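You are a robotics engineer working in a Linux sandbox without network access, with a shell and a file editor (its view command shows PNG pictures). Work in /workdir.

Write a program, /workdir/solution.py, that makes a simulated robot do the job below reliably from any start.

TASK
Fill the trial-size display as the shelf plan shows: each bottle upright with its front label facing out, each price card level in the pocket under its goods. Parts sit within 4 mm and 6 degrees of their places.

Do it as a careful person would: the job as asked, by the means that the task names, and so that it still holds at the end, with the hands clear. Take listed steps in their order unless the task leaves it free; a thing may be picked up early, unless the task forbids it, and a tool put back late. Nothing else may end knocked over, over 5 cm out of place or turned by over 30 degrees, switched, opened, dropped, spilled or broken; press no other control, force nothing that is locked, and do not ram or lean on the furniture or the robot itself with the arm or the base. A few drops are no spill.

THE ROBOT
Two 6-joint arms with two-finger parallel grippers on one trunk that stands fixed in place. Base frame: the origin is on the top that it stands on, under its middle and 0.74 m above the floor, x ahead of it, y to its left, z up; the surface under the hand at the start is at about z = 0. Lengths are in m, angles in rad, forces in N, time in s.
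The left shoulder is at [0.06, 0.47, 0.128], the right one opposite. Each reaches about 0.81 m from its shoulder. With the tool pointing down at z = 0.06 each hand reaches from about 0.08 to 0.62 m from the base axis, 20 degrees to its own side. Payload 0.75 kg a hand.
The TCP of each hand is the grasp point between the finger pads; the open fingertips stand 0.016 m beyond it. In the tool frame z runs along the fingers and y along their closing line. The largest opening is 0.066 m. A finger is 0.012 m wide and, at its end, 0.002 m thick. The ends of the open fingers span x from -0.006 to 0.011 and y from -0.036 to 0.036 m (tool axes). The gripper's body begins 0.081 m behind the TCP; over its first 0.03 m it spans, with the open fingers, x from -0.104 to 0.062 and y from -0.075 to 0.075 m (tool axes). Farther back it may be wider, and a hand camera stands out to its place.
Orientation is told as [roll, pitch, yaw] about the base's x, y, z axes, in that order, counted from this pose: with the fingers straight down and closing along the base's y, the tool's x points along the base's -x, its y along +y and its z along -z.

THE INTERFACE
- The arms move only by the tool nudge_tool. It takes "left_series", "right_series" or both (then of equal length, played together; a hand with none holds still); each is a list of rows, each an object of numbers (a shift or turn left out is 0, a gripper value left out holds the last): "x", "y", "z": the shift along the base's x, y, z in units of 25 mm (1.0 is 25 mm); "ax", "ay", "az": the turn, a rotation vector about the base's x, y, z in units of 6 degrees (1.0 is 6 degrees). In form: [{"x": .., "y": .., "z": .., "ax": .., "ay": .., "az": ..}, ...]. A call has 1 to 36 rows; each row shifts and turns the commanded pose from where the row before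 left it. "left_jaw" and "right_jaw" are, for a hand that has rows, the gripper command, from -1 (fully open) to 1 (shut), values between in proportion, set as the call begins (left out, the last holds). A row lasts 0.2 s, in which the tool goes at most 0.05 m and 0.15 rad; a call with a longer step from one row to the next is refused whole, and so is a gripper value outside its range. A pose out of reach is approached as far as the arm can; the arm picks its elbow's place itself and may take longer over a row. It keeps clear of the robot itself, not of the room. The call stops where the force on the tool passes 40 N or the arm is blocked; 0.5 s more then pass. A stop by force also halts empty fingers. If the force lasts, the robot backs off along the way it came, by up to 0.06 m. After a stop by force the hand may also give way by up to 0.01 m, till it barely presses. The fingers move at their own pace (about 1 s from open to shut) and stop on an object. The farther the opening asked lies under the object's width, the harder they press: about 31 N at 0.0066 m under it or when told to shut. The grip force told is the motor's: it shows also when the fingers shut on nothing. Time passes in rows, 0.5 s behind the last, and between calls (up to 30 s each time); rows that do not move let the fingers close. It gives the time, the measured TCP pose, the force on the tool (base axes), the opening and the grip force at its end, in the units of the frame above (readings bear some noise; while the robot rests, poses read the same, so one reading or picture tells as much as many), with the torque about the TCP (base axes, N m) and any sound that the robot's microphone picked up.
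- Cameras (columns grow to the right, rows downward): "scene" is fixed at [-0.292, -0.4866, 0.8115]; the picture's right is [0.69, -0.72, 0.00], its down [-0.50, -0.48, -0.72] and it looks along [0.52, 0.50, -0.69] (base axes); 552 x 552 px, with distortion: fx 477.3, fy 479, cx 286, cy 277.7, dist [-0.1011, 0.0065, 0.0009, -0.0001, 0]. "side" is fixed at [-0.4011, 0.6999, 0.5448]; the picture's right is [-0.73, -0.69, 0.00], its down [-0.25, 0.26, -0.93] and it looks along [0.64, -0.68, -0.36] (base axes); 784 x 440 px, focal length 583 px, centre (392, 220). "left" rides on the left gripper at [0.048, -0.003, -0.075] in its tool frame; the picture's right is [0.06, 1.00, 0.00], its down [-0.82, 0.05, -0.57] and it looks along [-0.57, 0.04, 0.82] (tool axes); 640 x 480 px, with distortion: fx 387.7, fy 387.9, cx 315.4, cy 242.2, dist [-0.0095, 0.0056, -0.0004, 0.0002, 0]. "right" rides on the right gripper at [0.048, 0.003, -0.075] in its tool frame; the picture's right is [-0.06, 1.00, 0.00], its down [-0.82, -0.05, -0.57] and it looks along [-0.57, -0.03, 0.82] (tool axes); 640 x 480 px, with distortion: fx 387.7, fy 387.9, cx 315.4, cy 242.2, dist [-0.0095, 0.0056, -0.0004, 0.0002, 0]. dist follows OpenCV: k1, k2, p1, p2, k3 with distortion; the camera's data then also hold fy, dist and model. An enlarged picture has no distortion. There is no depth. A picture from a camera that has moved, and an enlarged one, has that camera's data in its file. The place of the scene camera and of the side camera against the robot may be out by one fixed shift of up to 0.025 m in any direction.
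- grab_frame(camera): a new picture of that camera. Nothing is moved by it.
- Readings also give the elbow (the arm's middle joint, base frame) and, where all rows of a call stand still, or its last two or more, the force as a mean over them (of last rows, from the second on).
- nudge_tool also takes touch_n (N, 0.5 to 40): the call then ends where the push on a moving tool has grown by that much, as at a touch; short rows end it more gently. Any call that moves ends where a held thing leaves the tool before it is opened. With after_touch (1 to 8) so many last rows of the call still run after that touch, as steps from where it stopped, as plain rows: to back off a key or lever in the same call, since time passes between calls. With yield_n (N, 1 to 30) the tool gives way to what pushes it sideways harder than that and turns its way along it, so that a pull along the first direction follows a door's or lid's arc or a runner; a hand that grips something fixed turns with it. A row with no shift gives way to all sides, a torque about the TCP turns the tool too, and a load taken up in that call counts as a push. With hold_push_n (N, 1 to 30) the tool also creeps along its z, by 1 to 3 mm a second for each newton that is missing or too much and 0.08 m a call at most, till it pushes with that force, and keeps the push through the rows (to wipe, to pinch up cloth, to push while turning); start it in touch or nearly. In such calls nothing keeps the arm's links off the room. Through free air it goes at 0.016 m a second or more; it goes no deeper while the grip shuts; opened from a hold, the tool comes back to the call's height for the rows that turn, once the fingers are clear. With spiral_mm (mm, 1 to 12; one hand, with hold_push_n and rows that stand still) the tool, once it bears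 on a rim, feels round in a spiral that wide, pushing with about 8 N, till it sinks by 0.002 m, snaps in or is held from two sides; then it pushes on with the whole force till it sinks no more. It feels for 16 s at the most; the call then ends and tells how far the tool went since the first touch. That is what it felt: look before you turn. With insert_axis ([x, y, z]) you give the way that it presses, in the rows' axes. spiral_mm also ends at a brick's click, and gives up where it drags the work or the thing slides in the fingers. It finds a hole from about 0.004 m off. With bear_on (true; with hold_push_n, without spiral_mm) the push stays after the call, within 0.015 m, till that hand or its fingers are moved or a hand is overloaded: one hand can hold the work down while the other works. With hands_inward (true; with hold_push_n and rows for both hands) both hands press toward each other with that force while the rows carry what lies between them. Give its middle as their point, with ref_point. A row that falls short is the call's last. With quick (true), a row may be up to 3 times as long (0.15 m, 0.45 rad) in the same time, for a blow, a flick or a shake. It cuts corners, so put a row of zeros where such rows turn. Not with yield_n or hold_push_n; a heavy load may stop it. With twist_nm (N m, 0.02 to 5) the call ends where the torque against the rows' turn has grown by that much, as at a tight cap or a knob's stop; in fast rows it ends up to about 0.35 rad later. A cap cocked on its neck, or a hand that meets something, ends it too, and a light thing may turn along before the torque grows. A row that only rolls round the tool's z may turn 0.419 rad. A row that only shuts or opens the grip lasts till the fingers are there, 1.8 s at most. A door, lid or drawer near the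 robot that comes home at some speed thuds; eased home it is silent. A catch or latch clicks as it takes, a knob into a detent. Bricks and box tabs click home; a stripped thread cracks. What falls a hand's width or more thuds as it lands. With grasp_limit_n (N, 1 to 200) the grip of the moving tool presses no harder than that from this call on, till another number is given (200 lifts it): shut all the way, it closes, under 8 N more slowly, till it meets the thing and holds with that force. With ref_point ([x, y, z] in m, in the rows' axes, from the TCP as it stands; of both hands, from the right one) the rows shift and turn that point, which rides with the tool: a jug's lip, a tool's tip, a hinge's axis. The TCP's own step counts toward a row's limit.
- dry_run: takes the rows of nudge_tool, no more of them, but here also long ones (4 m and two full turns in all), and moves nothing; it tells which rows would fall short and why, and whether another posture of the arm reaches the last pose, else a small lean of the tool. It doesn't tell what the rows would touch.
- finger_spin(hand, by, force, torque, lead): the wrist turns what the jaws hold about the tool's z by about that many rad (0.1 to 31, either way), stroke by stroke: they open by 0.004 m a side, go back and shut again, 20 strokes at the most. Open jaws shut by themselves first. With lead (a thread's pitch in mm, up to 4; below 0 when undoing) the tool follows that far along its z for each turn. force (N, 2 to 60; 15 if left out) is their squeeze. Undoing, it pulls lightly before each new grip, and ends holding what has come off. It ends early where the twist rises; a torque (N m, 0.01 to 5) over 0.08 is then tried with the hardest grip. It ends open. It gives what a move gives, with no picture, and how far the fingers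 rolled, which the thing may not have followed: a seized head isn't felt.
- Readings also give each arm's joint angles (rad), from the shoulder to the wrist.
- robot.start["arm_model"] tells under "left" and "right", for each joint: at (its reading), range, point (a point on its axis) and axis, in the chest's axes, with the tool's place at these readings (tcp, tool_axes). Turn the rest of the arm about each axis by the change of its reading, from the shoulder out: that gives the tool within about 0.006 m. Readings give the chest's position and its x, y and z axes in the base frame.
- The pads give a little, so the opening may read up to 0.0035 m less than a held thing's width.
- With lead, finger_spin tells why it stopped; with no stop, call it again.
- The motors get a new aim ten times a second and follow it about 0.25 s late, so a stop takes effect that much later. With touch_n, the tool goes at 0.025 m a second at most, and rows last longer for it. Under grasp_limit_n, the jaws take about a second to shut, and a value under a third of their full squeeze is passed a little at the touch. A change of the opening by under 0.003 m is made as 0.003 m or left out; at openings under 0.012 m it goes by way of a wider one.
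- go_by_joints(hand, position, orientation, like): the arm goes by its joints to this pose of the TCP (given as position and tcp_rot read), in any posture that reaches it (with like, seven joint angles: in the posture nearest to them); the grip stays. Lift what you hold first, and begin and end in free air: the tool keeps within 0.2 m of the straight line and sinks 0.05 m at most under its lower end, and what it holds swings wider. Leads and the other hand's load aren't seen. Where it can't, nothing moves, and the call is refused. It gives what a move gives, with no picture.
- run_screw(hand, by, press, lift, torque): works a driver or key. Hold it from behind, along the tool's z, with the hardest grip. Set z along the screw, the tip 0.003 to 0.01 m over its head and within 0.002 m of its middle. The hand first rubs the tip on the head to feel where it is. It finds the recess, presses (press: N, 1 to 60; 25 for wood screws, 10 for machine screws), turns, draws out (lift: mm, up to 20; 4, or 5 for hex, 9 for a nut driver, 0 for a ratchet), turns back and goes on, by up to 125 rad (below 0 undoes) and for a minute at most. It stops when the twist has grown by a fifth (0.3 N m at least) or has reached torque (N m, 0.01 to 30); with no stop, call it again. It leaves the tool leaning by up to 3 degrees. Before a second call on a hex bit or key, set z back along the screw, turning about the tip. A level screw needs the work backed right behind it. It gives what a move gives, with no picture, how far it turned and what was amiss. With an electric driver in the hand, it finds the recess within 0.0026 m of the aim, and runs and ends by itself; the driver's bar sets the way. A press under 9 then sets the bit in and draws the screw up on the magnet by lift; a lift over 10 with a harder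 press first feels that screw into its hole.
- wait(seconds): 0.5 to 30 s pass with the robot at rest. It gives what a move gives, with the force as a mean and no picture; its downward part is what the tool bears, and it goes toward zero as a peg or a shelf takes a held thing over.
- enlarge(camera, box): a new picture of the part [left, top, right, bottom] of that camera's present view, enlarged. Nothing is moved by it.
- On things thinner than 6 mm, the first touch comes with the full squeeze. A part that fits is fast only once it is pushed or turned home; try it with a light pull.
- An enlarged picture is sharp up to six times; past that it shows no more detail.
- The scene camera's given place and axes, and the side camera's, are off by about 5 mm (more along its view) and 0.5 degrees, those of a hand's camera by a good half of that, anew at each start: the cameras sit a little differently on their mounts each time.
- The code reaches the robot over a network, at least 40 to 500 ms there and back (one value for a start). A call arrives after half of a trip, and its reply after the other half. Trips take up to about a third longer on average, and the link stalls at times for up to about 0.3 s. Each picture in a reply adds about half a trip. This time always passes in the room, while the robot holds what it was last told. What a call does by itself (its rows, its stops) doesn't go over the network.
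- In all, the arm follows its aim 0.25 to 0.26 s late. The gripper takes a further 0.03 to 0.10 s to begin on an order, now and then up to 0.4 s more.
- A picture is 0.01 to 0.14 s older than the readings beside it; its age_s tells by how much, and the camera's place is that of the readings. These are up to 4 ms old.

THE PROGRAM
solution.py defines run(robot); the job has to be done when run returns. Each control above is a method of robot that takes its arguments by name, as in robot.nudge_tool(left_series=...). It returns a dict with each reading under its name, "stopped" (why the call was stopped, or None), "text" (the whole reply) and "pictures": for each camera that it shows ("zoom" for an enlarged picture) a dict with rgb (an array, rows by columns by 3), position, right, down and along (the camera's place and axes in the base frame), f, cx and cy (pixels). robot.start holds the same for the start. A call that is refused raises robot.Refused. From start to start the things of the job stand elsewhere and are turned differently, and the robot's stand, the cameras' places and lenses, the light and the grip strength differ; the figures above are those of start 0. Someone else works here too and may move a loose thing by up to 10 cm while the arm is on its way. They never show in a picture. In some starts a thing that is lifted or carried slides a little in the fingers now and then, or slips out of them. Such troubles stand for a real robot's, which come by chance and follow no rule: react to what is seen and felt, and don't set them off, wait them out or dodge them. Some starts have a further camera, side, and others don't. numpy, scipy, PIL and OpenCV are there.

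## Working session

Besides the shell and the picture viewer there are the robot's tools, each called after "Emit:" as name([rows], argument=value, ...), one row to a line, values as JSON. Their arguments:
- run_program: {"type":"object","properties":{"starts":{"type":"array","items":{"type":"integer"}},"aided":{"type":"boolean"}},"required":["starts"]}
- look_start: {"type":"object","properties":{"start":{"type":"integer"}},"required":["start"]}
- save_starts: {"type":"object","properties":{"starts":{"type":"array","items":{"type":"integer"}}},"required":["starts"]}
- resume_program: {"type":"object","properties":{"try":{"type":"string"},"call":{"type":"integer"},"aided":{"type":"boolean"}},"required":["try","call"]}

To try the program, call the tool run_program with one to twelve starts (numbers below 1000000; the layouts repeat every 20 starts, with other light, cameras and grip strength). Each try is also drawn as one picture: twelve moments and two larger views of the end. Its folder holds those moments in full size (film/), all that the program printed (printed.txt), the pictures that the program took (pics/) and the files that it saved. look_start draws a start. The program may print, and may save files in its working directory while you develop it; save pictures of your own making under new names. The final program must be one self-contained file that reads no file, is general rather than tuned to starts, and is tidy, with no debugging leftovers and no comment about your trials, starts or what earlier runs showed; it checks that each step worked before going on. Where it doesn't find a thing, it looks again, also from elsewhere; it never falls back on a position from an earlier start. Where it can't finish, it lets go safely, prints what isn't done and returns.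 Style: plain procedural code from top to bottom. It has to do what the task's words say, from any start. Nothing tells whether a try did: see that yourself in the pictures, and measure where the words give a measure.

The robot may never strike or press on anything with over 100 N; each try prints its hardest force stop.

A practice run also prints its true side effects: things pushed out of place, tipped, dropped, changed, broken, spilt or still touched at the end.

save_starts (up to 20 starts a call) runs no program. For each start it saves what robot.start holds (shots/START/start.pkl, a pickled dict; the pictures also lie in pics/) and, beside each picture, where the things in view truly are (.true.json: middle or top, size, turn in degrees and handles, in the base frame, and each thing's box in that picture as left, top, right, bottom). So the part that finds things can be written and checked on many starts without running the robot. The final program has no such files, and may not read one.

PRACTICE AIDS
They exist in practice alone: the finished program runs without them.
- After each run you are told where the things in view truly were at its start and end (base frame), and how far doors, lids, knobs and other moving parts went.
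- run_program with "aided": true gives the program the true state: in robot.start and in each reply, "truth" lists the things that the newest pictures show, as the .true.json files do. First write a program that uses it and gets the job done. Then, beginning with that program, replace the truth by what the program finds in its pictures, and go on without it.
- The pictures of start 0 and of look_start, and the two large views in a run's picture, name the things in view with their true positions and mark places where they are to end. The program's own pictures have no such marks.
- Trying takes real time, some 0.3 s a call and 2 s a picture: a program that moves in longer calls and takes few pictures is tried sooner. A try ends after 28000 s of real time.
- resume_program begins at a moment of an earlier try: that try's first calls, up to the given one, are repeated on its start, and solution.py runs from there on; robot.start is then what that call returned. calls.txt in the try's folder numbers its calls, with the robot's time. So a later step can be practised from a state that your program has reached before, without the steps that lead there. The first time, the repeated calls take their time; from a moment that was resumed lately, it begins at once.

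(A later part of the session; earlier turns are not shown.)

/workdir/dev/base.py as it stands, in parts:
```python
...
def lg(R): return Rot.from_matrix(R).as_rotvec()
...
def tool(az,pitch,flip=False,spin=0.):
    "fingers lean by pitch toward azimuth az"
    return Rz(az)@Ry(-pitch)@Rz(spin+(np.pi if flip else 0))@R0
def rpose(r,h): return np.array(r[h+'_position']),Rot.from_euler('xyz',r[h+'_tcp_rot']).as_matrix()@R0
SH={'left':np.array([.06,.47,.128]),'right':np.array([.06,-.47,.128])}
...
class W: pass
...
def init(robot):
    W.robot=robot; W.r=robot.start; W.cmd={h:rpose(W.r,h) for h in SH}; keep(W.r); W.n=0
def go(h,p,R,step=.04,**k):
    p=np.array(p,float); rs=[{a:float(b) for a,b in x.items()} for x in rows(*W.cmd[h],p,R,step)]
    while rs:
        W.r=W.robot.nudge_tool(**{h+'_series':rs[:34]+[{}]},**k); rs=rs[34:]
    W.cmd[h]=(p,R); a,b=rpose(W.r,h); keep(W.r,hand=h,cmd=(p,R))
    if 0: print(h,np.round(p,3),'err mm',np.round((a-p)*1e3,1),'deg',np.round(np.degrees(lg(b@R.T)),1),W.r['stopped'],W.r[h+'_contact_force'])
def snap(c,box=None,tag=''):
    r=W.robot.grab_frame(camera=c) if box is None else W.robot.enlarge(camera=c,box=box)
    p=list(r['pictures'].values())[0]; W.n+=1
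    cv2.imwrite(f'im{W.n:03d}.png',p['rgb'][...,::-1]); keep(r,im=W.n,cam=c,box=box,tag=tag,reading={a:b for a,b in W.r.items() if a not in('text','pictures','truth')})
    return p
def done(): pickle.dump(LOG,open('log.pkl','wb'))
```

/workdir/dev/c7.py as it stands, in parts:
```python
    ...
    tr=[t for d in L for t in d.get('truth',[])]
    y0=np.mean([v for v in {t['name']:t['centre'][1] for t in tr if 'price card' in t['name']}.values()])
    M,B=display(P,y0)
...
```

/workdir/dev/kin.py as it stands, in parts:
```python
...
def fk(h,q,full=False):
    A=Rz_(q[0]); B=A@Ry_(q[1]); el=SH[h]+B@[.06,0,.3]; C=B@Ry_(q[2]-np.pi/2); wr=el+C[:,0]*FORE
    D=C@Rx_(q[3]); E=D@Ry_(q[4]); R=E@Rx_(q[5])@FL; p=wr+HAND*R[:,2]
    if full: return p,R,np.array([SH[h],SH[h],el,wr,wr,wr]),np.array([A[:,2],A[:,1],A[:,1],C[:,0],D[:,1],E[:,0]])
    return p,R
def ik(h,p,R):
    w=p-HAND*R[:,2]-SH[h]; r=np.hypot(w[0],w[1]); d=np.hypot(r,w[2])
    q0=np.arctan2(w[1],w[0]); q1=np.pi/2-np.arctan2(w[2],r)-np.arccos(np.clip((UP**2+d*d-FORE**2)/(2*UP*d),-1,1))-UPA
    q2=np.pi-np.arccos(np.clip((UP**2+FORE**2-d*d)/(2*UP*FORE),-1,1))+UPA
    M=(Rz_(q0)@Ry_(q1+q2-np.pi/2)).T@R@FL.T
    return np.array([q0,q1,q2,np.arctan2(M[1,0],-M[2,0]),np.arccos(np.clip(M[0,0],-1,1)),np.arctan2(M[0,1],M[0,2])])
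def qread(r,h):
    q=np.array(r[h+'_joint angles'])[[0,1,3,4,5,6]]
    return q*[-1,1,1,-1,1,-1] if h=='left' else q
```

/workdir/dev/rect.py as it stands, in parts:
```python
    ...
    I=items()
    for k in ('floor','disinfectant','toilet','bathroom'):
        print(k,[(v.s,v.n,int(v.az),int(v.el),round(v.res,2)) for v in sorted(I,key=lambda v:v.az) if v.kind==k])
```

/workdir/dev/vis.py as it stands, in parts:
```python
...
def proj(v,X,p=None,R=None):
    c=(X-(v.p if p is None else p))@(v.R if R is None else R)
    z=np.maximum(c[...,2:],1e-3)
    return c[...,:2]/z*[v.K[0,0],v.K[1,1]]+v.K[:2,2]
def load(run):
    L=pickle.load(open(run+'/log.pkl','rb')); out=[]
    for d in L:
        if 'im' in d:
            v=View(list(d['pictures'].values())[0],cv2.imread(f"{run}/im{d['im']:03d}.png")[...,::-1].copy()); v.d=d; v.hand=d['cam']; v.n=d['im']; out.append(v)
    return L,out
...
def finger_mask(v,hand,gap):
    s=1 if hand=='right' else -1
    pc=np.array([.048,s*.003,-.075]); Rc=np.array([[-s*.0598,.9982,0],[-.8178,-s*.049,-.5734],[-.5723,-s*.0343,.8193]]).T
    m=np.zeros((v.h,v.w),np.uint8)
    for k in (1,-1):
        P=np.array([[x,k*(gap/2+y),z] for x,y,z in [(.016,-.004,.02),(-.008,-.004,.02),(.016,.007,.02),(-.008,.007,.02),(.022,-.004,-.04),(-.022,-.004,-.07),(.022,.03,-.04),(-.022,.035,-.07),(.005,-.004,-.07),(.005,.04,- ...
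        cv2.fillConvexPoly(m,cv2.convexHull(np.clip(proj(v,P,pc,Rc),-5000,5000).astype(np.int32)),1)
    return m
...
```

View /workdir/v/a.png

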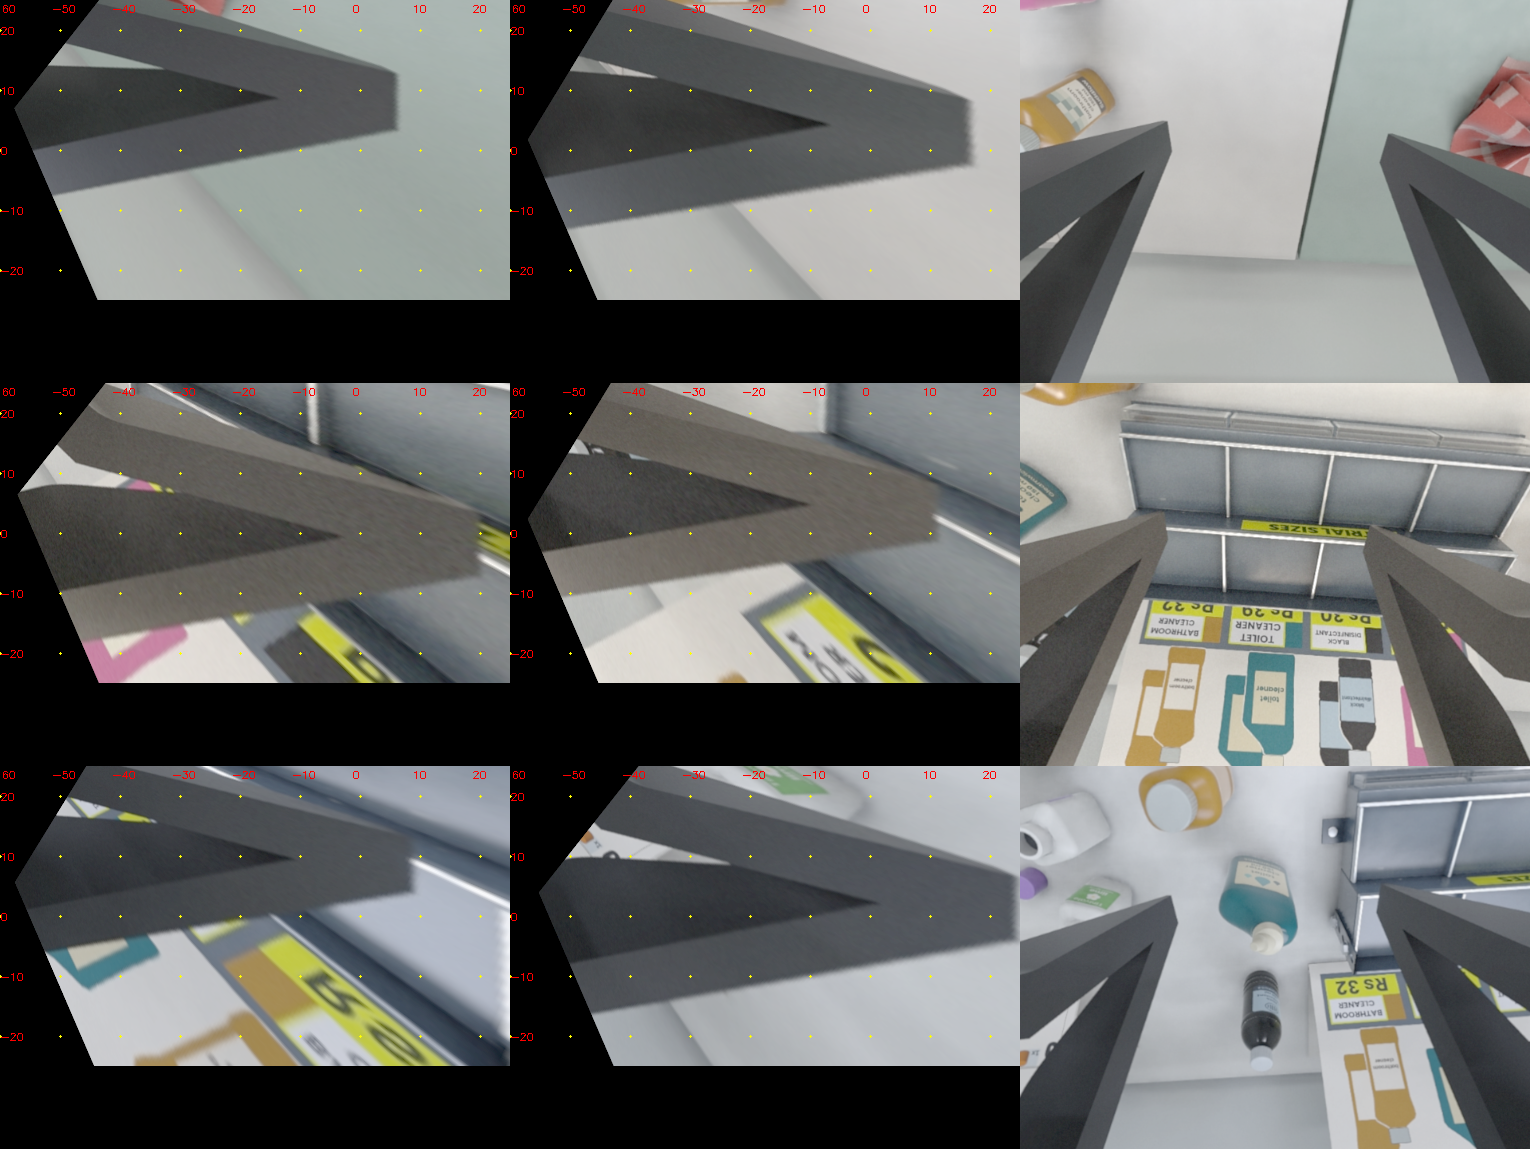

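```bash
cd /workdir/dev; cat > sag.py <<'E'
from kin import *
import glob
np.set_printoptions(linewidth=200,suppress=True,precision=1)
for run in ['../runs/004_start1','../runs/005_start9','../runs/006_start4']:
    L=pickle.load(open(run+'/log.pkl','rb')); last={h:qread(L[0],h) for h in SH}; n=0
    print(run)
    for d in L:
        if 'cmd' in d:
            h=d['hand']; q=qread(d,h); qc=ik(h,*d['cmd']); n+=1
            if n<17: print(h[0],np.round(q,2)*100,'moved',(q-last[h])*1e3//1,'err',(q-qc)*1e3//1)
            last[h]=q
E
python3 sag.py
```

```text
../runs/004_start1
l [-47. -63. 188.   0. 189. -46.] moved [-464. -295.  290.    1.  -10. -461.] err [-3.  2. -4.  3.  1.  0.]
r [ 47. -64. 188.   0. 189.  47.] moved [-155. -414.  512.    2. -118. -155.] err [ 5. -5. -2.  0.  3.  2.]
l [-98. -22. 165.   0. 173. -46.] moved [-518.  403. -232.    2. -162.    0.] err [-2. -2.  6.  5.  4. -4.]
l [-117.   16.  127.    0.  172. -116.] moved [-182.  384. -375.    0.   -9. -696.] err [-4.  0.  9.  5. -2.  3.]
l [-117.   16.  153.    0.  146. -116.] moved [   0.    0.  261.    0. -262.   -3.] err [-4.  5. -4.  5.  6.  0.]
l [-124.   49.  104.    1.  162. -124.] moved [ -78.  332. -492.    2.  161.  -76.] err [ -1. -11.  31.   7. -11.   5.]
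l [-138.   36.  143.   27.  134. -143.] moved [-136. -129.  389.  262. -280. -196.] err [-7. 30. -7.  4. 10. -3.]
l [-148.   35.  151.   55.  130. -163.] moved [-107.  -10.   81.  279.  -39. -197.] err [-5. 28. -5.  3.  9.  0.]
l [-115.   15.  172.   12.  115.  -66.] moved [ 337. -206.  206. -434. -151.  966.] err [-3. 18.  3.  4. -7. -5.]
l [-103.   28.  157.   -0.  130.   54.] moved [ 114.  133. -147. -121.  147. 1202.] err [ 1. -2. 14. -5. -4.  2.]
l [-92.  10. 190. -36.  84.  85.] moved [ 117. -177.  330. -353. -458.  313.] err [-1. 18.  3. -3.  5. -1.]
l [-107.   39.  147.  -26.   92.   62.] moved [-156.  284. -428.   93.   77. -230.] err [  3. -12.  33. -10. -11.  11.]
l [-113.   37.  119.    4.  117.   -9.] moved [ -59.  -18. -282.  302.  255. -710.] err [-2. 12. 25.  1. -8.  0.]
l [-102.    7.  160.   -0.  106. -101.] moved [ 110. -300.  407.  -43. -109. -925.] err [-7. 23. -3. 11.  8. -5.]
l [-102.    7.  160.   -0.  107. -206.] moved [    0.    -2.     1.     2.     7. -1048.] err [-7. 21. -2. 13. 15. -5.]
l [ -97.    9.  155.   -3.  108. -288.] moved [  44.   22.  -48.  -27.   12. -819.] err [-6.  8. -2.  7. 16. -1.]
../runs/005_start9
l [-46. -62. 185.  -0. 190. -46.] moved [ 445. -928.  772.   -3.  129.  441.] err [ -1.   9. -30.  -3.   8.   0.]
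r [ 46. -62. 187.   0. 189.  46.] moved [-407. -656.  419.    1.  217. -396.] err [ -5.   7. -14.   3.   1.   0.]
l [-104.  -14.  154.    0.  174. -104.] moved [-579.  485. -312.    5. -160. -574.] err [ -7.   4. -15.   2.  13.  -2.]
l [-92.   1. 157.  -2. 157.  66.] moved [ 127.  148.   28.  -20. -168. 1693.] err [  6.  -2. -12. -17.  26.   7.]
l [-91.  10. 190.  -2. 115.  66.] moved [   4.   91.  328.    0. -426.    9.] err [ 10. -10.  -8. -17.  23.  16.]
l [ -76.   -4.  216.  -43.   78. -207.] moved [  155.  -145.   264.  -409.  -368. -2733.] err [ -5.   2. -12.  39.  20. -46.]
l [ -93.   10.  191.    2.  114. -251.] moved [-175.  141. -253.  445.  365. -442.] err [ -9. -14.   4.  19.  20. -18.]
l [-94.  -6. 211.  -0. 109. -94.] moved [ -14. -157.  204.  -21.  -55. 1569.] err [ 2. -3. -2. -2.  9.  5.]
l [-102.    4.  199.   -0.  111. -103.] moved [ -81.  102. -128.    2.   17.  -88.] err [  5. -27.  26.  -0.  -4.   2.]
l [-127.   -3.  212.   40.   98. -148.] moved [-250.  -70.  138.  401. -126. -458.] err [ 0. -8.  7. -5.  6.  7.]
l [ -99.  -21.  233.  -34.   70. -233.] moved [ 286. -185.  209. -736. -278. -843.] err [-16.  -3. -19.  59.  36. -56.]
l [ -78.   20.  153.    2.  142. -235.] moved [ 207.  412. -804.  354.  717.  -27.] err [-12. -10.   6.  19.  14. -15.]
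l [-77.  20. 153.   0. 141. -78.] moved [   9.    1.   -3.  -17.  -13. 1576.] err [ -3.  -9.   4.   2.   2. -10.]
l [-84.   2. 150.  -0. 165. -84.] moved [ -69. -186.  -33.   -5.  238.  -63.] err [ 4.  9.  6. -3.  2.  3.]
../runs/006_start4
l [-45. -63. 187.   0. 190. -45.] moved [-449. -571.  362.   -1.  189. -444.] err [ 11.   0. -16.   2.   8.  16.]
r [ 46. -64. 186.  -0. 191.  45.] moved [ 236. -592.  394.   -1.  172.  234.] err [ -8.  -7. -20.  -3.  15. -12.]
l [-96.  -8. 148.   1. 175. -95.] moved [-508.  553. -389.    5. -148. -506.] err [ -3.   9. -20.   7.  20.   4.]
l [-98.  -7. 153.   0. 167. -55.] moved [-18.  10.  51.  -2. -79. 407.] err [ -3.   1. -14.   5.   7.  -7.]
l [-109.   16.  140.    1.  160. -109.] moved [-114.  223. -126.    7.  -79. -544.] err [-6. -4. 10. 12.  6. -4.]
l [-110.   45.   96.    1.  173. -110.] moved [ -11.  297. -439.    0.  138.  -10.] err [-4. -8. 22. 12. -6. -1.]
l [-122.   18.  150.   34.  138. -126.] moved [-119. -276.  535.  327. -359. -160.] err [-6. 19. -1.  5.  8.  5.]
l [-95.  24. 129.  -0. 144. -95.] moved [ 271.   63. -209. -341.   68.  307.] err [-4. -8. 12. 15.  2. -7.]
l [-88.  24. 130.  -0. 162.  16.] moved [  65.    2.    2.   -3.  173. 1113.] err [ 2. 13. -2. -5.  0. -1.]
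l [-79.   7. 143. -10. 151.  61.] moved [  95. -171.  134.  -96. -104.  443.] err [  1.  20. -16.  -2.  10.  -2.]
l [ -94.    7.  156.   -4.  108. -145.] moved [ -152.     1.   129.    66.  -431. -2058.] err [ -7.  -4.  -6.  20.  15. -13.]
l [-101.   31.  125.   -0.  118. -258.] moved [  -68.   236.  -313.    30.    97. -1129.] err [  0.  10. -13.  13.  31.  -7.]
l [ -95.   30.  131.  -18.  109. -248.] moved [  53.  -15.   68. -180.  -89.  102.] err [ -6.  33. -27.  19.  36. -17.]
l [ -89.   34.  109.   -1.  157. -194.] moved [  58.   42. -228.  170.  476.  534.] err [ -3.  10. -10.  12.  21.  -4.]
l [ -97.   28.  155.  -21.  107. -246.] moved [ -78.  -54.  459. -194. -494. -517.] err [ -1.  23. -16.  17.  34.  -6.]
l [-105.   45.  123.    1.  147. -106.] moved [ -83.  166. -317.  218.  400. 1400.] err [ -3.  -4.   7.  10.   6. -10.]
```

```bash
cd /workdir/dev; cat > lay.py <<'E'
import json,glob,numpy as np,pickle
def layout(s):
    T={}
    for f in glob.glob(f'/workdir/shots/{s%20}/pics/*.true.json'):
        d=json.load(open(f)); d=d if isinstance(d,list) else d.get('things',d)
        for t in d: T[(t['name'],tuple(t.get('centre',t.get('middle',[]))))]=t
    return list(T.values())
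E
python3 - <<'E'
from lay import *
import cv2
print(layout(5)[:2])
im=np.full((4*330,5*370,3),255,np.uint8)
col={'floor':(160,60,220),'disinfectant':(0,0,0),'toilet':(130,120,0),'bathroom':(0,140,220)}
for s in range(20):
    T=layout(s); y0=np.mean([t['centre'][1] for t in T if 'price card' in t['name']])
    o=np.array([s%5*370+185,s//5*330+290]); P=lambda x,y:tuple((o+np.array([-y,-x])*330).astype(int))
    cv2.rectangle(im,P(.274,y0+.181),P(.433,y0-.181),(150,150,150),1); cv2.putText(im,f'{s} y0={y0:.2f} n={sum("trial" in t["name"] and "bottle" in t["name"] for t in T)}',P(.8,.3),0,.5,(0,0,0))
    for y in (.47,-.47): cv2.circle(im,P(.06,y),25,(90,90,90),1)
    cv2.circle(im,P(0,0),15,(90,90,90),1)
    for t in T:
        k=t['name'].split()[1] if t['name'].startswith('trial') else ''
        c=t['centre']; a=np.radians(t['yaw']); w,d,hh=t['size']
        if t['tilt']>45: d=hh
        q=[P(c[0]+i*w/2*np.cos(a)-j*d/2*np.sin(a),c[1]+i*w/2*np.sin(a)+j*d/2*np.cos(a)) for i,j in((1,1),(1,-1),(-1,-1),(-1,1))]
        if abs(c[1])<.56: cv2.polylines(im,[np.array(q)],True,col.get(k,(0,200,0)),2 if k in col else 1)
cv2.imwrite('../v/a.png',im)
E
```

```text
[{'name': 'trial floor cleaner bottle', 'centre': [0.266, -0.212, 0.073], 'size': [0.056, 0.034, 0.146], 'yaw': -68.0, 'tilt': 0, 'foot_top_z': [0.0, 0.146]}, {'name': 'trial floor cleaner bottle', 'centre': [0.382, 0.424, 0.073], 'size': [0.056, 0.034, 0.146], 'yaw': -113.0, 'tilt': 0, 'foot_top_z': [0.0, 0.146], 'box': [589, 105, 641, 170]}]
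```

View /workdir/v/a.png

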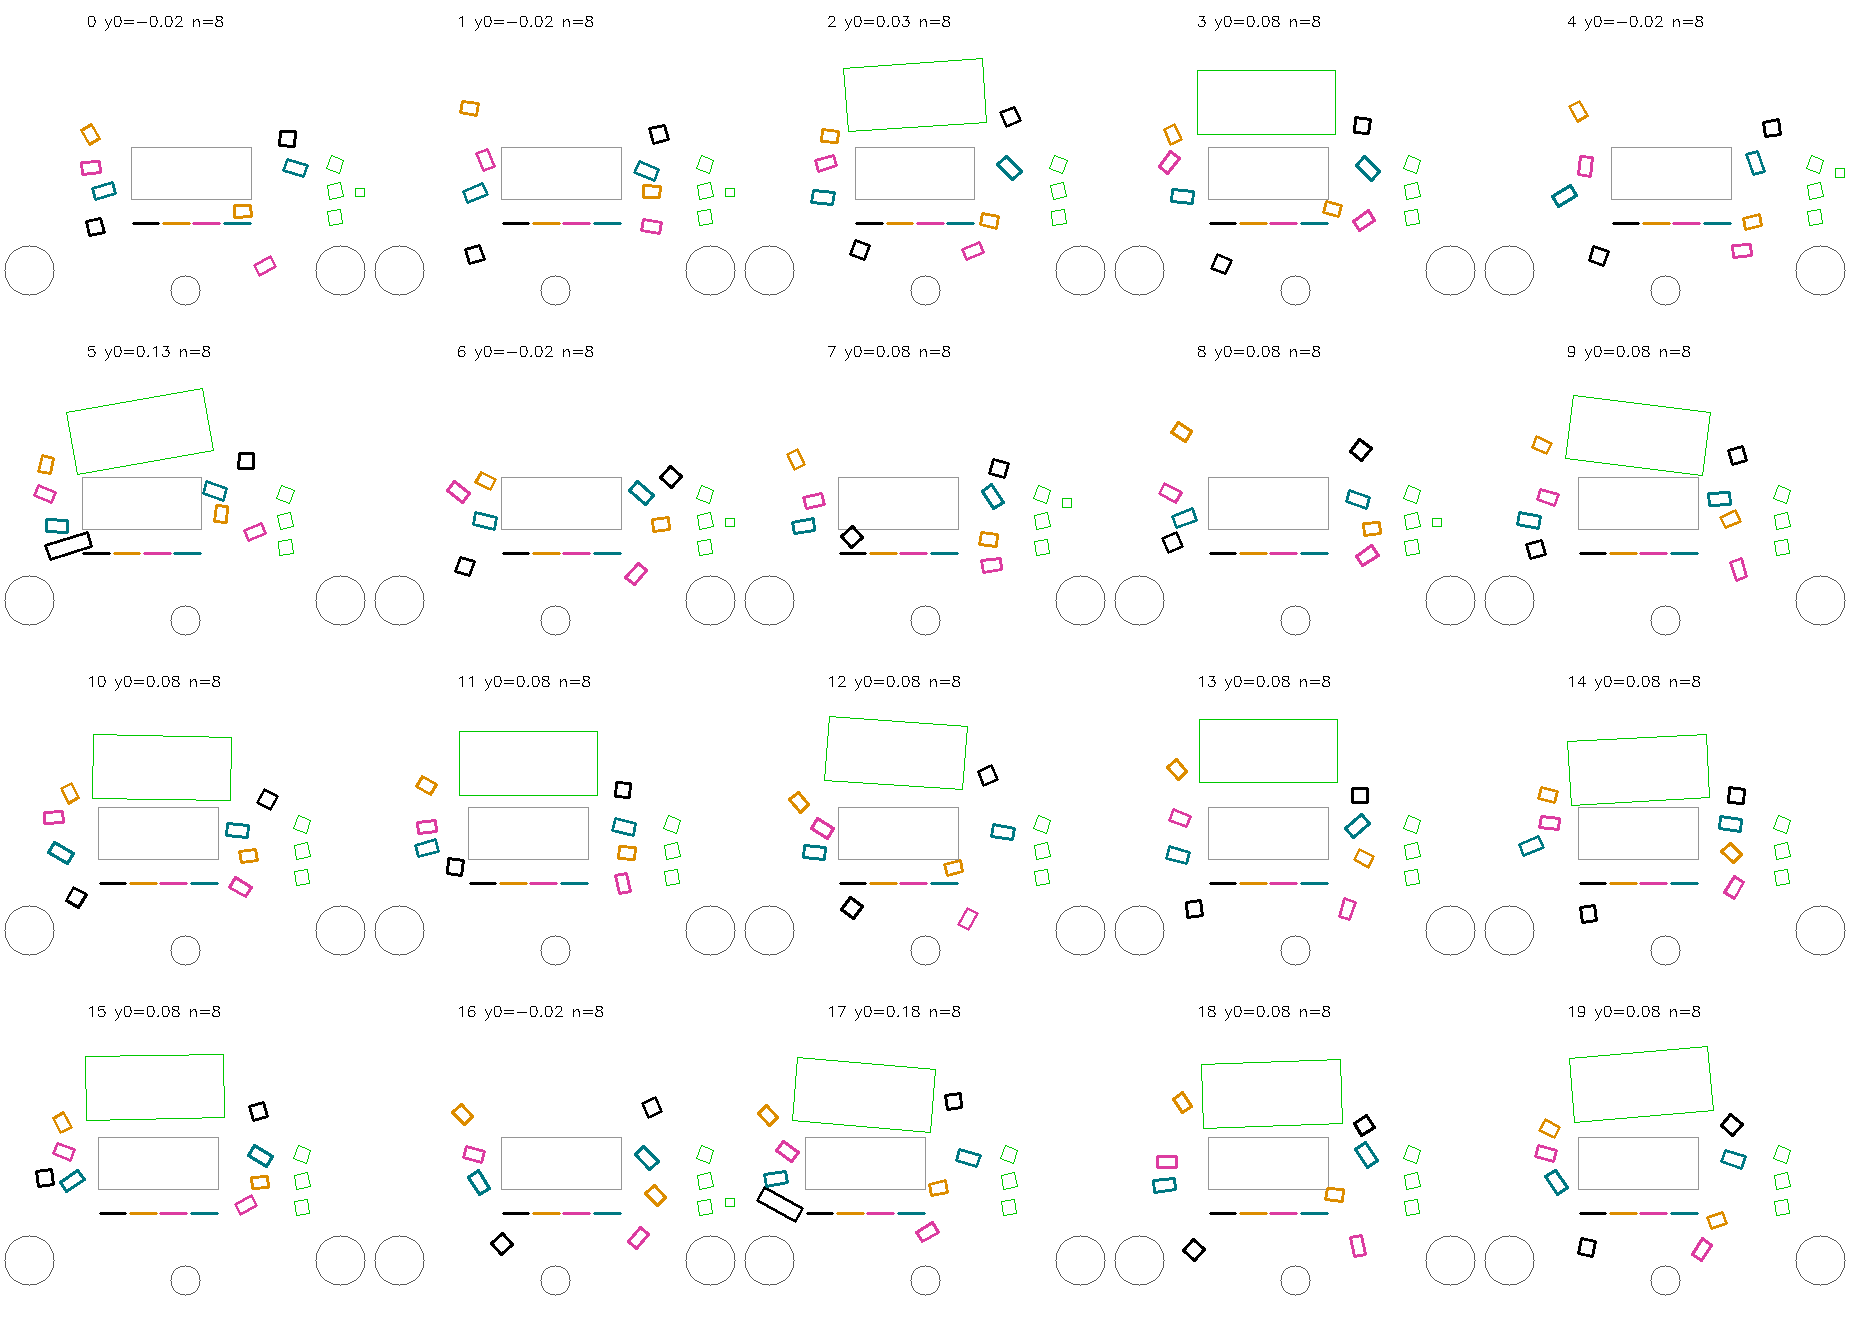

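```bash
cd /workdir/dev; cat > cover.py <<'E'
from kin import *
from vis import finger_mask,proj
from types import SimpleNamespace as NS
rng=np.random.default_rng(0)
v=NS(K=np.array([[387.7,0,315.4],[0,387.7,242],[0,0,1]]),h=480,w=640)
G=np.stack(np.meshgrid(np.arange(.06,.6,.04),np.arange(-.38,.55,.04),[.02,.13]),-1).reshape(-1,3)
G=G[(np.abs(G[:,1]-.06)>.1)|(G[:,0]<.44)]
D=np.stack(np.meshgrid([.28,.35,.43],np.arange(-.2,.36,.04),[.05]),-1).reshape(-1,3)
mask=finger_mask(v,'left',.066)
pc=np.array([.048,-.003,-.075]); Rc=np.array([[.0598,.9982,0],[-.8178,.049,-.5734],[-.5723,.0343,.8193]]).T
def vis(s,X):
    R=tool(s[3],s[4]); u=proj(v,X,s[:3]+R@pc,R@Rc); ok=(u>8).all(1)&(u[:,0]<632)&(u[:,1]<472)
    ok[ok]=mask[u[ok,1].astype(int),u[ok,0].astype(int)]==0
    return ok/np.maximum(1,np.linalg.norm(X-s[:3],axis=1)/.5)
C=[]
while len(C)<4000:
    s=np.round(rng.uniform([.14,.14,.3,-2.2,-.5],[.42,.6,.42,.6,.7])/[.02,.02,.02,.1,.1])*[.02,.02,.02,.1,.1]
    R=tool(s[3],s[4]); q=ik('left',s[:3],R)
    if np.linalg.norm(fk('left',q)[0]-s[:3])>1e-4 or q[2]<.6 or q[4]>2.05 or q[4]<.4 or abs(q[3])>1.3 or q[1]<-1.2: continue
    d=vis(s,D).mean()
    if d>.45: C.append((s,vis(s,G)+vis(s,G*[1,-1,1]),d))
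A=np.array([c[1] for c in C]); dd=np.array([c[2] for c in C]); S=np.array([c[0] for c in C])
f=lambda a:(1-np.exp(-a/1.3)).mean(-1)
for rep in range(3):
    sel=list(rng.integers(0,len(C),3))
    for it in range(12):
        k=it%3; o=[sel[j] for j in range(3) if j!=k]
        div=sum(np.minimum(np.linalg.norm(S[:,:2]-S[j,:2],axis=1),.25) for j in o)
        sel[k]=np.argmax(f(A+A[o].sum(0))+.08*dd+.1*div)
    print(S[sel].round(2).tolist(),dd[sel].round(2),np.percentile(A[sel].sum(0),[1,5,20,50]).round(1))
E
python3 cover.py
```

```text
[[0.36, 0.58, 0.32, -1.7, 0.3], [0.34, 0.34, 0.38, -1.6, 0.1], [0.2, 0.54, 0.32, -1.4, 0.2]] [0.85 0.89 0.77] [0.7 1.3 2.1 3.5]
[[0.2, 0.4, 0.34, -1.4, 0.2], [0.36, 0.58, 0.32, -1.7, 0.3], [0.42, 0.46, 0.32, -1.8, 0.3]] [0.82 0.85 0.92] [0.7 1.3 2.2 3.7]
[[0.36, 0.58, 0.32, -1.7, 0.3], [0.42, 0.46, 0.32, -1.8, 0.3], [0.2, 0.4, 0.34, -1.4, 0.2]] [0.85 0.92 0.82] [0.7 1.3 2.2 3.7]
```

```bash
cd /workdir; cat dev/base.py > solution.py; cat >> solution.py <<'E'
def err(h):
    a,b=rpose(W.r,h); p,R=W.cmd[h]
    return f"t={W.r['time']:.1f} {np.round((a-p)*1e3,1)} {np.round(np.degrees(lg(b@R.T)),1)} F={W.r[h+'_contact_force']}"
def run(robot):
    init(robot)
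    for h,s in (('left',1),('right',-1)): go(h,(.2,s*.42,.32),tool(-s*.6,0))
    for h,s in (('left',1),('right',-1)):
        for x,y,z,az,pi in ((.14,.2,.34,-.3,-.15),(.38,.5,.32,-1.75,.15),(.14,.5,.33,-1.1,.15)):
            go(h,(x,s*y,z),tool(s*az,pi)); snap(h)
    snap('scene')
    if 'side' in robot.start['pictures']: snap('side')
    if robot.start['left_position'][0] in (.3962,.3009):
        h='left'; p=np.array([.35,.08,.25]); R=tool(-.9,.5)
        go(h,p,R); print('arrive',err(h))
        for k in range(5): W.r=robot.nudge_tool(left_series=[{}]); print('still',err(h))
        W.r=robot.wait(seconds=3); print('wait',err(h))
        for d in [(0,0,2),(0,0,2),(0,0,2),(0,0,-2),(0,0,-2),(0,0,-2),(0,0,-10),(2,0,0),(2,0,0),(-2,0,0),(-2,0,0),(0,2,0),(0,2,0),(0,-2,0),(0,-2,0),(0,0,20)]:
            p=p+np.array(d)/1e3; a=rpose(W.r,h)[0]; go(h,p,R); print(d,np.round((rpose(W.r,h)[0]-a)*1e3,1),err(h))
    done()
E

```

```text
(no output)
```

Emit:
run_program(starts=[0,1], aided=true)

```text
start 0: the program ran to its end; ended at 61 s after 39 calls; force stops 0; side effects: none; picture: runs/008_start0/film.png
truly, at the start (base frame, m): trial floor cleaner bottle middle [0.073, -0.242, 0.073], turned 119.0 degrees; trial floor cleaner bottle middle [0.37, 0.285, 0.073], turned 94.0 degrees; trial floor cleaner price card middle [0.202, -0.066, 0.031], turned -90.0 degrees; trial disinfectant bottle middle [0.191, 0.272, 0.066], turned 12.0 degrees; trial disinfectant bottle middle [0.458, -0.311, 0.066], turned 177.0 degrees; trial disinfectant price card middle [0.202, 0.118, 0.031], turned -90.0 degrees; trial toilet cleaner bottle middle [0.369, -0.335, 0.075], turned -107.0 degrees; trial toilet cleaner bottle middle [0.3, 0.245, 0.075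], turned -74.0 degrees; trial toilet cleaner price card middle [0.202, -0.158, 0.031], turned -90.0 degrees; trial bathroom cleaner bottle middle [0.238, -0.175, 0.073], turned 92.0 degrees; trial bathroom cleaner bottle middle [0.471, 0.286, 0.073], turned -152.0 degrees; trial bathroom cleaner price card middle [0.202, 0.026, 0.031], turned -90.0 degrees; lavender tester bottle middle [0.3, -0.455, 0.046], turned -78.0 degrees; sandal tester bottle middle [0.22, -0.455, 0.046], turned -82.0 degrees; lime tester bottle middle [0.38, -0.455, 0.046], turned -110.0 degrees; orange spray cap middle [0.295, -0.53, 0.013], turned -90.0 degrees
truly, at the end (base frame, m): trial floor cleaner bottle middle [0.073, -0.242, 0.073], turned 119.0 degrees; trial floor cleaner bottle middle [0.37, 0.285, 0.073], turned 94.0 degrees; trial floor cleaner price card middle [0.202, -0.066, 0.031], turned -90.0 degrees; trial disinfectant bottle middle [0.191, 0.272, 0.066], turned 12.0 degrees; trial disinfectant bottle middle [0.458, -0.311, 0.066], turned 177.0 degrees; trial disinfectant price card middle [0.202, 0.118, 0.031], turned -90.0 degrees; trial toilet cleaner bottle middle [0.369, -0.335, 0.075], turned -107.0 degrees; trial toilet cleaner bottle middle [0.3, 0.245, 0.075], turned -74.0 degrees; trial toilet cleaner price card middle [0.202, -0.158, 0.031], turned -90.0 degrees; trial bathroom cleaner bottle middle [0.238, -0.175, 0.073], turned 92.0 degrees; trial bathroom cleaner bottle middle [0.471, 0.286, 0.073], turned -152.0 degrees; trial bathroom cleaner price card middle [0.202, 0.026, 0.031], turned -90.0 degrees; sandal tester bottle middle [0.22, -0.455, 0.046], turned -82.0 degrees; shelf plan middle [0.612, -0.023, 0.133], turned -90.0 degrees; green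 spray cap middle [0.235, -0.53, 0.013], turned -90.0 degrees; lavender tester bottle middle [0.3, -0.455, 0.046], turned -78.0 degrees
arrive t=29.9 [-5.3  3.6 -4.4] [0.6 0.5 0.1] F=[-4.5, 6.6, -3.3]
still t=31.0 [-5.1  3.4 -4.2] [ 0.5  0.4 -0.1] F=[-4.2, 6.6, -2.7]
still t=32.2 [-5.   3.3 -4. ] [ 0.5  0.4 -0.1] F=[-4.2, 6.2, -3.1]
still t=33.3 [-4.8  3.1 -4. ] [ 0.5  0.3 -0. ] F=[-3.4, 5.0, -2.9]
still t=34.5 [-4.7  2.9 -3.8] [ 0.5  0.3 -0. ] F=[-3.7, 4.5, -3.7]
still t=35.8 [-4.6  2.8 -3.7] [ 0.5  0.3 -0. ] F=[-2.6, 5.1, -1.8]
wait t=39.7 [-4.5  2.3 -3.2] [ 0.4  0.2 -0. ] F=[-2.3, 4.2, -1.4]
(0, 0, 2) [ 0.4 -0.3  0.7] t=41.0 [-4.1  2.  -4.5] [ 0.3  0.1 -0. ] F=[-4.7, 6.3, -4.0]
(0, 0, 2) [ 0.4 -0.8  2.9] t=42.4 [-3.7  1.2 -3.6] [ 0.3  0.1 -0. ] F=[-5.5, 6.5, -5.0]
(0, 0, 2) [ 0.7 -0.6  1.2] t=43.7 [-3.   0.6 -4.4] [ 0.3  0.1 -0.1] F=[-4.9, 5.8, -5.0]
(0, 0, -2) [ 0.3 -0.4  0.3] t=45.0 [-2.7  0.2 -2.1] [0.2 0.1 0.1] F=[-2.0, 2.3, -0.2]
(0, 0, -2) [ 0.6 -0.8  0.6] t=46.4 [-2.1 -0.6  0.5] [ 0.  -0.1  0.1] F=[0.3, -0.6, 3.2]
(0, 0, -2) [ 0.2 -0.2 -0.6] t=47.7 [-1.9 -0.8  1.9] [-0.1 -0.2 -0. ] F=[1.2, -1.8, 4.1]
(0, 0, -10) [ -0.2  -0.1 -12. ] t=49.0 [-2.1 -0.9 -0.1] [ 0.  -0.1 -0.1] F=[1.5, -1.8, 2.8]
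(2, 0, 0) [ 1.1  0.8 -1. ] t=50.4 [-3.  -0.1 -1.1] [ 0.2 -0.1 -0. ] F=[-1.2, 2.2, 1.0]
(2, 0, 0) [ 2.4  0.8 -3. ] t=51.7 [-2.6  0.7 -4.1] [ 0.4  0.1 -0.1] F=[-3.4, 5.2, -2.9]
(-2, 0, 0) [ 0.1 -0.1  0.1] t=53.0 [-0.5  0.6 -4. ] [ 0.4  0.1 -0.1] F=[-2.0, 3.2, -1.0]
(-2, 0, 0) [-0.9 -0.6 -0.1] t=54.3 [ 0.6  0.  -4.1] [ 0.3  0.1 -0. ] F=[1.3, -2.2, 1.7]
(0, 2, 0) [-0.4  0.3 -1.1] t=55.7 [ 0.2 -1.7 -5.2] [ 0.4  0.2 -0. ] F=[4.0, -5.5, 4.1]
(0, 2, 0) [-0.4  0.5 -1.8] t=57.0 [-0.2 -3.2 -7. ] [0.6 0.3 0.1] F=[5.1, -5.9, 2.3]
(0, -2, 0) [-0.1  0.1  0. ] t=58.4 [-0.3 -1.1 -7. ] [0.6 0.4 0.1] F=[1.8, -2.2, -0.2]
(0, -2, 0) [0.  0.  0.1] t=59.7 [-0.3  0.9 -6.9] [ 0.6  0.3 -0. ] F=[0.1, 1.6, -2.5]
(0, 0, 20) [ 0.3  0.1 19.3] t=61.1 [ 0.   1.  -7.6] [0.6 0.4 0.1] F=[-2.8, 4.7, -5.0]

start 1: the program ran to its end; ended at 53 s after 39 calls; force stops 0; side effects: none; picture: runs/008_start1/film.png
truly, at the start (base frame, m): trial floor cleaner bottle middle [0.192, -0.292, 0.073], turned -101.0 degrees; trial floor cleaner bottle middle [0.394, 0.211, 0.073], turned 22.0 degrees; trial floor cleaner price card middle [0.202, -0.066, 0.031], turned -90.0 degrees; trial disinfectant bottle middle [0.108, 0.243, 0.066], turned 17.0 degrees; trial disinfectant bottle middle [0.472, -0.315, 0.066], turned -165.0 degrees; trial disinfectant price card middle [0.202, 0.118, 0.031], turned -90.0 degrees; trial toilet cleaner bottle middle [0.36, -0.278, 0.075], turned -111.0 degrees; trial toilet cleaner bottle middle [0.294, 0.242, 0.075], turned -68.0 degrees; trial toilet cleaner price card middle [0.202, -0.158, 0.031], turned -90.0 degrees; trial bathroom cleaner bottle middle [0.298, -0.293, 0.073], turned 87.0 degrees; trial bathroom cleaner bottle middle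 [0.551, 0.26, 0.073], turned -99.0 degrees; trial bathroom cleaner price card middle [0.202, 0.026, 0.031], turned -90.0 degrees; lavender tester bottle middle [0.3, -0.455, 0.046], turned -78.0 degrees; sandal tester bottle middle [0.22, -0.455, 0.046], turned -82.0 degrees; lime tester bottle middle [0.38, -0.455, 0.046], turned -110.0 degrees; orange spray cap middle [0.295, -0.53, 0.013], turned -90.0 degrees
truly, at the end (base frame, m): trial floor cleaner bottle middle [0.192, -0.292, 0.073], turned -101.0 degrees; trial floor cleaner bottle middle [0.394, 0.211, 0.073], turned 22.0 degrees; trial floor cleaner price card middle [0.202, -0.066, 0.031], turned -90.0 degrees; trial disinfectant bottle middle [0.108, 0.243, 0.066], turned 17.0 degrees; trial disinfectant bottle middle [0.472, -0.315, 0.066], turned -165.0 degrees; trial disinfectant price card middle [0.202, 0.118, 0.031], turned -90.0 degrees; trial toilet cleaner bottle middle [0.36, -0.278, 0.075], turned -111.0 degrees; trial toilet cleaner bottle middle [0.294, 0.242, 0.075], turned -68.0 degrees; trial toilet cleaner price card middle [0.202, -0.158, 0.031], turned -90.0 degrees; trial bathroom cleaner bottle middle [0.298, -0.293, 0.073], turned 87.0 degrees; trial bathroom cleaner bottle middle [0.551, 0.26, 0.073], turned -99.0 degrees; trial bathroom cleaner price card middle [0.202, 0.026, 0.031], turned -90.0 degrees; sandal tester bottle middle [0.22, -0.455, 0.046], turned -82.0 degrees; shelf plan middle [0.601, -0.03, 0.133], turned -89.0 degrees; green spray cap middle [0.235, -0.53, 0.013], turned -90.0 degrees; lavender tester bottle middle [0.3, -0.455, 0.046], turned -78.0 degrees
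arrive t=25.7 [-1.5  2.5 -6.8] [ 0.6  0.6 -0.3] F=[-4.1, 6.2, -1.8]
still t=26.6 [-1.4  2.4 -6.6] [ 0.6  0.6 -0.3] F=[-4.4, 6.3, -2.0]
still t=27.5 [-1.3  2.3 -6.5] [ 0.5  0.5 -0.3] F=[-3.4, 5.9, -1.9]
still t=28.4 [-1.2  2.1 -6.4] [ 0.5  0.5 -0.3] F=[-4.0, 4.8, -2.1]
still t=29.4 [-1.1  2.  -6.3] [ 0.5  0.5 -0.3] F=[-3.0, 5.2, -2.1]
still t=30.3 [-1.1  1.9 -6.3] [ 0.5  0.5 -0.3] F=[-4.3, 4.9, -0.9]
wait t=34.0 [-0.8  1.5 -6. ] [ 0.4  0.5 -0.3] F=[-2.8, 4.2, -0.9]
(0, 0, 2) [0.1 0.  0.2] t=35.2 [-0.7  1.5 -7.8] [ 0.4  0.5 -0.2] F=[-3.3, 5.6, -4.8]
(0, 0, 2) [ 0.1 -0.1  2.7] t=36.4 [-0.6  1.4 -7.1] [ 0.4  0.4 -0.2] F=[-4.6, 5.2, -4.6]
(0, 0, 2) [-0.5 -0.5  0.6] t=37.5 [-1.1  0.9 -8.5] [ 0.4  0.4 -0.2] F=[-3.2, 4.2, -3.4]
(0, 0, -2) [ 0.  -0.1  0.1] t=38.6 [-1.1  0.8 -6.4] [ 0.4  0.4 -0.2] F=[-2.2, 3.2, 0.1]
(0, 0, -2) [ 0.4 -0.5  0.3] t=39.8 [-0.7  0.3 -4.1] [ 0.2  0.3 -0.2] F=[1.0, 0.2, 2.3]
(0, 0, -2) [ 0.5 -0.2 -1.1] t=40.9 [-0.2  0.1 -3.2] [ 0.1  0.2 -0.2] F=[2.1, -1.3, 3.1]
(0, 0, -10) [ -0.7   0.7 -12. ] t=42.1 [-0.9  0.8 -5.2] [ 0.3  0.4 -0.2] F=[2.0, -3.1, 4.4]
(2, 0, 0) [ 0.4  0.3 -0.1] t=43.2 [-2.5  1.1 -5.3] [ 0.3  0.4 -0.2] F=[-1.8, 2.9, 0.3]
(2, 0, 0) [ 1.8  0.8 -1.2] t=44.4 [-2.7  1.9 -6.5] [ 0.4  0.4 -0.2] F=[-5.0, 6.5, -2.5]
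(-2, 0, 0) [ 0.1 -0.1  0.1] t=45.5 [-0.6  1.8 -6.4] [ 0.4  0.4 -0.1] F=[-1.4, 3.0, -0.5]
(-2, 0, 0) [-1.4 -1.   0.2] t=46.6 [ 0.   0.8 -6.2] [ 0.4  0.4 -0.1] F=[1.1, -1.6, 1.8]
(0, 2, 0) [-0.5  0.2 -1.8] t=47.8 [-0.5 -1.  -8. ] [ 0.5  0.5 -0.1] F=[3.4, -4.2, 3.9]
(0, 2, 0) [-0.2  0.8 -1.8] t=49.0 [-0.7 -2.2 -9.8] [ 0.7  0.7 -0.2] F=[5.1, -6.6, 2.5]
(0, -2, 0) [-0.1  0.   0. ] t=50.0 [-0.8 -0.2 -9.8] [ 0.7  0.7 -0.2] F=[0.7, -0.7, -0.3]
(0, -2, 0) [ 0.1 -0.1  0.2] t=51.2 [-0.7  1.7 -9.6] [ 0.7  0.7 -0.2] F=[-1.8, 2.2, -1.2]
(0, 0, 20) [-0.8 -1.  20.4] t=52.5 [-1.5  0.7 -9.2] [ 0.6  0.6 -0.2] F=[-2.5, 3.6, -3.9]
```

```bash
cd /workdir/dev; cat > sag.py <<'E'
from kin import *
np.set_printoptions(linewidth=200,suppress=True,precision=2)
for run in ['../runs/008_start0','../runs/008_start1']:
    L=pickle.load(open(run+'/log.pkl','rb')); last={h:qread(L[0],h) for h in SH}; n=0; E=[];T=[]
    for d in L:
        if 'cmd' in d:
            h=d['hand']; p,R=rpose(d,h); q=ik(h,p,R); qc=ik(h,*d['cmd']); n+=1
            p,R,O,A=fk(h,q,True); J=np.c_[np.cross(A,p-O),A]; tau=J@np.r_[d[h+'_contact_force'],d[h+'_ft_torque']]
            if n>8:
                print('moved',np.round((q-last[h])*1e3).astype(int),'cmd-q',np.round((qc-q)*1e3).astype(int),'tau',tau); E.append(qc-q);T.append(tau)
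            last[h]=q
    E=np.array(E);T=np.array(T); print([np.polyfit(-T[:,j],E[:,j]*1e3,1).round(1) for j in range(6)], q-qread(d,h))
E
python3 sag.py
```

```text
moved [-1684   874  -352   212 -1043 -1791] cmd-q [  6  13 -27  -3   1   7] tau [ 0.11  0.82  2.88 -0.06  1.89 -0.01]
moved [-1  3 -8  2 -2  0] cmd-q [  6  10 -27  -5  10   7] tau [-0.03  0.81  2.77 -0.05  1.59 -0.  ]
moved [  0   3 -14   0  11   0] cmd-q [  7   7 -20  -5   6   7] tau [-0.29  1.19  3.23 -0.1   1.78  0.02]
moved [ 1  3 -8 -1  5  2] cmd-q [  6   4 -19  -4   8   5] tau [-0.24  1.29  3.06 -0.1   1.62  0.01]
moved [-1  1 -1  1 -1 -3] cmd-q [  6   4 -11  -5   3   8] tau [-0.11 -0.16  0.71 -0.    0.67  0.02]
moved [ 0  0 -1  0 -4  0] cmd-q [ 6  3 -3 -6  0  8] tau [-0.05 -1.27 -1.18  0.03 -0.22  0.01]
moved [ 0  0  3 -1 -5  1] cmd-q [ 6  3  1 -5 -2  7] tau [-0.05 -1.53 -1.8  -0.01 -0.58 -0.  ]
moved [  0   1  38   0 -37   0] cmd-q [ 6  2 -4 -5  2  6] tau [ 0.1  -0.94 -1.37  0.04 -0.52 -0.02]
moved [3 1 1 1 0 2] cmd-q [  8   5 -10  -8   4   9] tau [ 0.21 -0.63  0.19  0.15  0.48  0.01]
moved [ 6  6  1 -4 -2  9] cmd-q [  5   3 -16  -6   7   5] tau [ 0.23  0.76  2.3   0.09  1.38 -0.01]
moved [ 0  0 -1  0  0  0] cmd-q [  1  -1 -10  -4   5   0] tau [0.13 0.16 1.17 0.07 0.84 0.03]
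moved [-2  0  1  0  0 -4] cmd-q [-1 -5 -5 -1  4 -1] tau [-0.14 -0.41 -1.   -0.08 -0.47 -0.01]
moved [ 0  0  3  0 -1  0] cmd-q [  3 -10  -2  -3   4   3] tau [-0.03 -1.1  -2.71 -0.03 -1.42 -0.02]
moved [ 0  0  5  1 -2 -2] cmd-q [  6 -15   0  -5   4   8] tau [ 0.26 -0.22 -2.27  0.16 -1.5   0.04]
moved [ 0  1 -2  0  3  0] cmd-q [  3 -11  -5  -4   3   5] tau [ 0.09  0.32 -0.53  0.01 -0.56 -0.04]
moved [ 0 -1  2 -1 -3  1] cmd-q [  0  -4 -14  -1   7   0] tau [0.45 0.92 1.05 0.14 0.29 0.03]
moved [  0   1 -67   0  67   0] cmd-q [  0  -4 -16  -2   7   2] tau [0.24 1.57 2.7  0.04 1.25 0.01]
[array([4.4, 4.6]), array([-1.6,  0.1]), array([ 4. , -8.7]), array([ 5.4, -4.1]), array([-1.3,  3.8]), array([-5.8,  5.2])] [ 0. -0.  0. -0.  0. -0.]
moved [-1658   900  -383   190 -1035 -1767] cmd-q [ -3   1 -19   6   3  -9] tau [0.17 0.26 2.27 0.02 1.73 0.01]
moved [ 0  2 -5  1 -1 -3] cmd-q [ -3  -1 -22   5  11  -6] tau [ 0.35  1.39  2.84  0.07  1.41 -0.03]
moved [ 0  0 -9  0  8  0] cmd-q [ -3   0 -20   5  11  -6] tau [-0.31  1.14  2.75 -0.17  1.39  0.  ]
moved [-2  0 -3  1  2 -2] cmd-q [ -1  -1 -24   4  15  -4] tau [-0.03  0.8   2.03 -0.07  1.03 -0.02]
moved [ 0  0 -1  0  0  0] cmd-q [ -1  -1 -17   4   8  -4] tau [ 0.06 -0.4   0.74 -0.08  0.79 -0.04]
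moved [ 0  0  1  0 -4  0] cmd-q [ -1  -1 -10   4   6  -4] tau [ 0.45 -0.76 -0.68  0.1   0.01 -0.03]
moved [ 1  0  4  0 -6  1] cmd-q [-1 -2 -7  4  5 -5] tau [ 0.44 -0.97 -1.35  0.15 -0.43 -0.01]
moved [  0   0  39   0 -35  -1] cmd-q [ -1  -1 -13   4   7  -4] tau [-0.13 -1.5  -2.18 -0.1  -0.83 -0.02]
moved [ 1  0  0 -1  0  1] cmd-q [  2   3 -19   3   8  -1] tau [ 0.14 -0.4   0.62  0.07  0.68  0.01]
moved [ 4  3  0 -1 -1  6] cmd-q [  2   4 -24   2  10  -3] tau [-0.08  0.38  2.55  0.04  1.71  0.06]
moved [ 0  0 -1  1  1 -3] cmd-q [ -2   0 -18   3   8  -5] tau [ 0.32 -0.01  0.89  0.11  0.71  0.01]
moved [-4  0  0  0  1 -4] cmd-q [ -3  -4 -12   5   6  -5] tau [-0.03 -0.51 -0.91 -0.09 -0.35 -0.04]
moved [-1  0  5  0 -2 -1] cmd-q [  1 -10  -9   3   7  -1] tau [ 0.14 -1.07 -2.29  0.02 -1.06 -0.04]
moved [ 1  0  5 -1 -1  2] cmd-q [  3 -16  -7   2   6   0] tau [ 0.09 -0.23 -2.44  0.04 -1.58 -0.02]
moved [0 0 0 0 0 0] cmd-q [  0 -10 -15   4   7  -3] tau [ 0.11  0.33  0.02  0.01 -0.06 -0.04]
moved [ 0  0 -1  0  1  0] cmd-q [ -3  -5 -20   6   8  -7] tau [-0.09  0.26  0.98 -0.1   0.58 -0.01]
moved [ -3  -1 -67   1  65  -2] cmd-q [  0  -3 -22   4  10  -3] tau [ 0.05  1.12  2.04 -0.08  0.9  -0.03]
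[array([-0.1, -0.7]), array([-1. , -2.7]), array([  2.8, -15.2]), array([5.4, 3.8]), array([-1.3,  7.5]), array([ 6.5, -4.1])] [-0. -0.  0.  0.  0. -0.]
```

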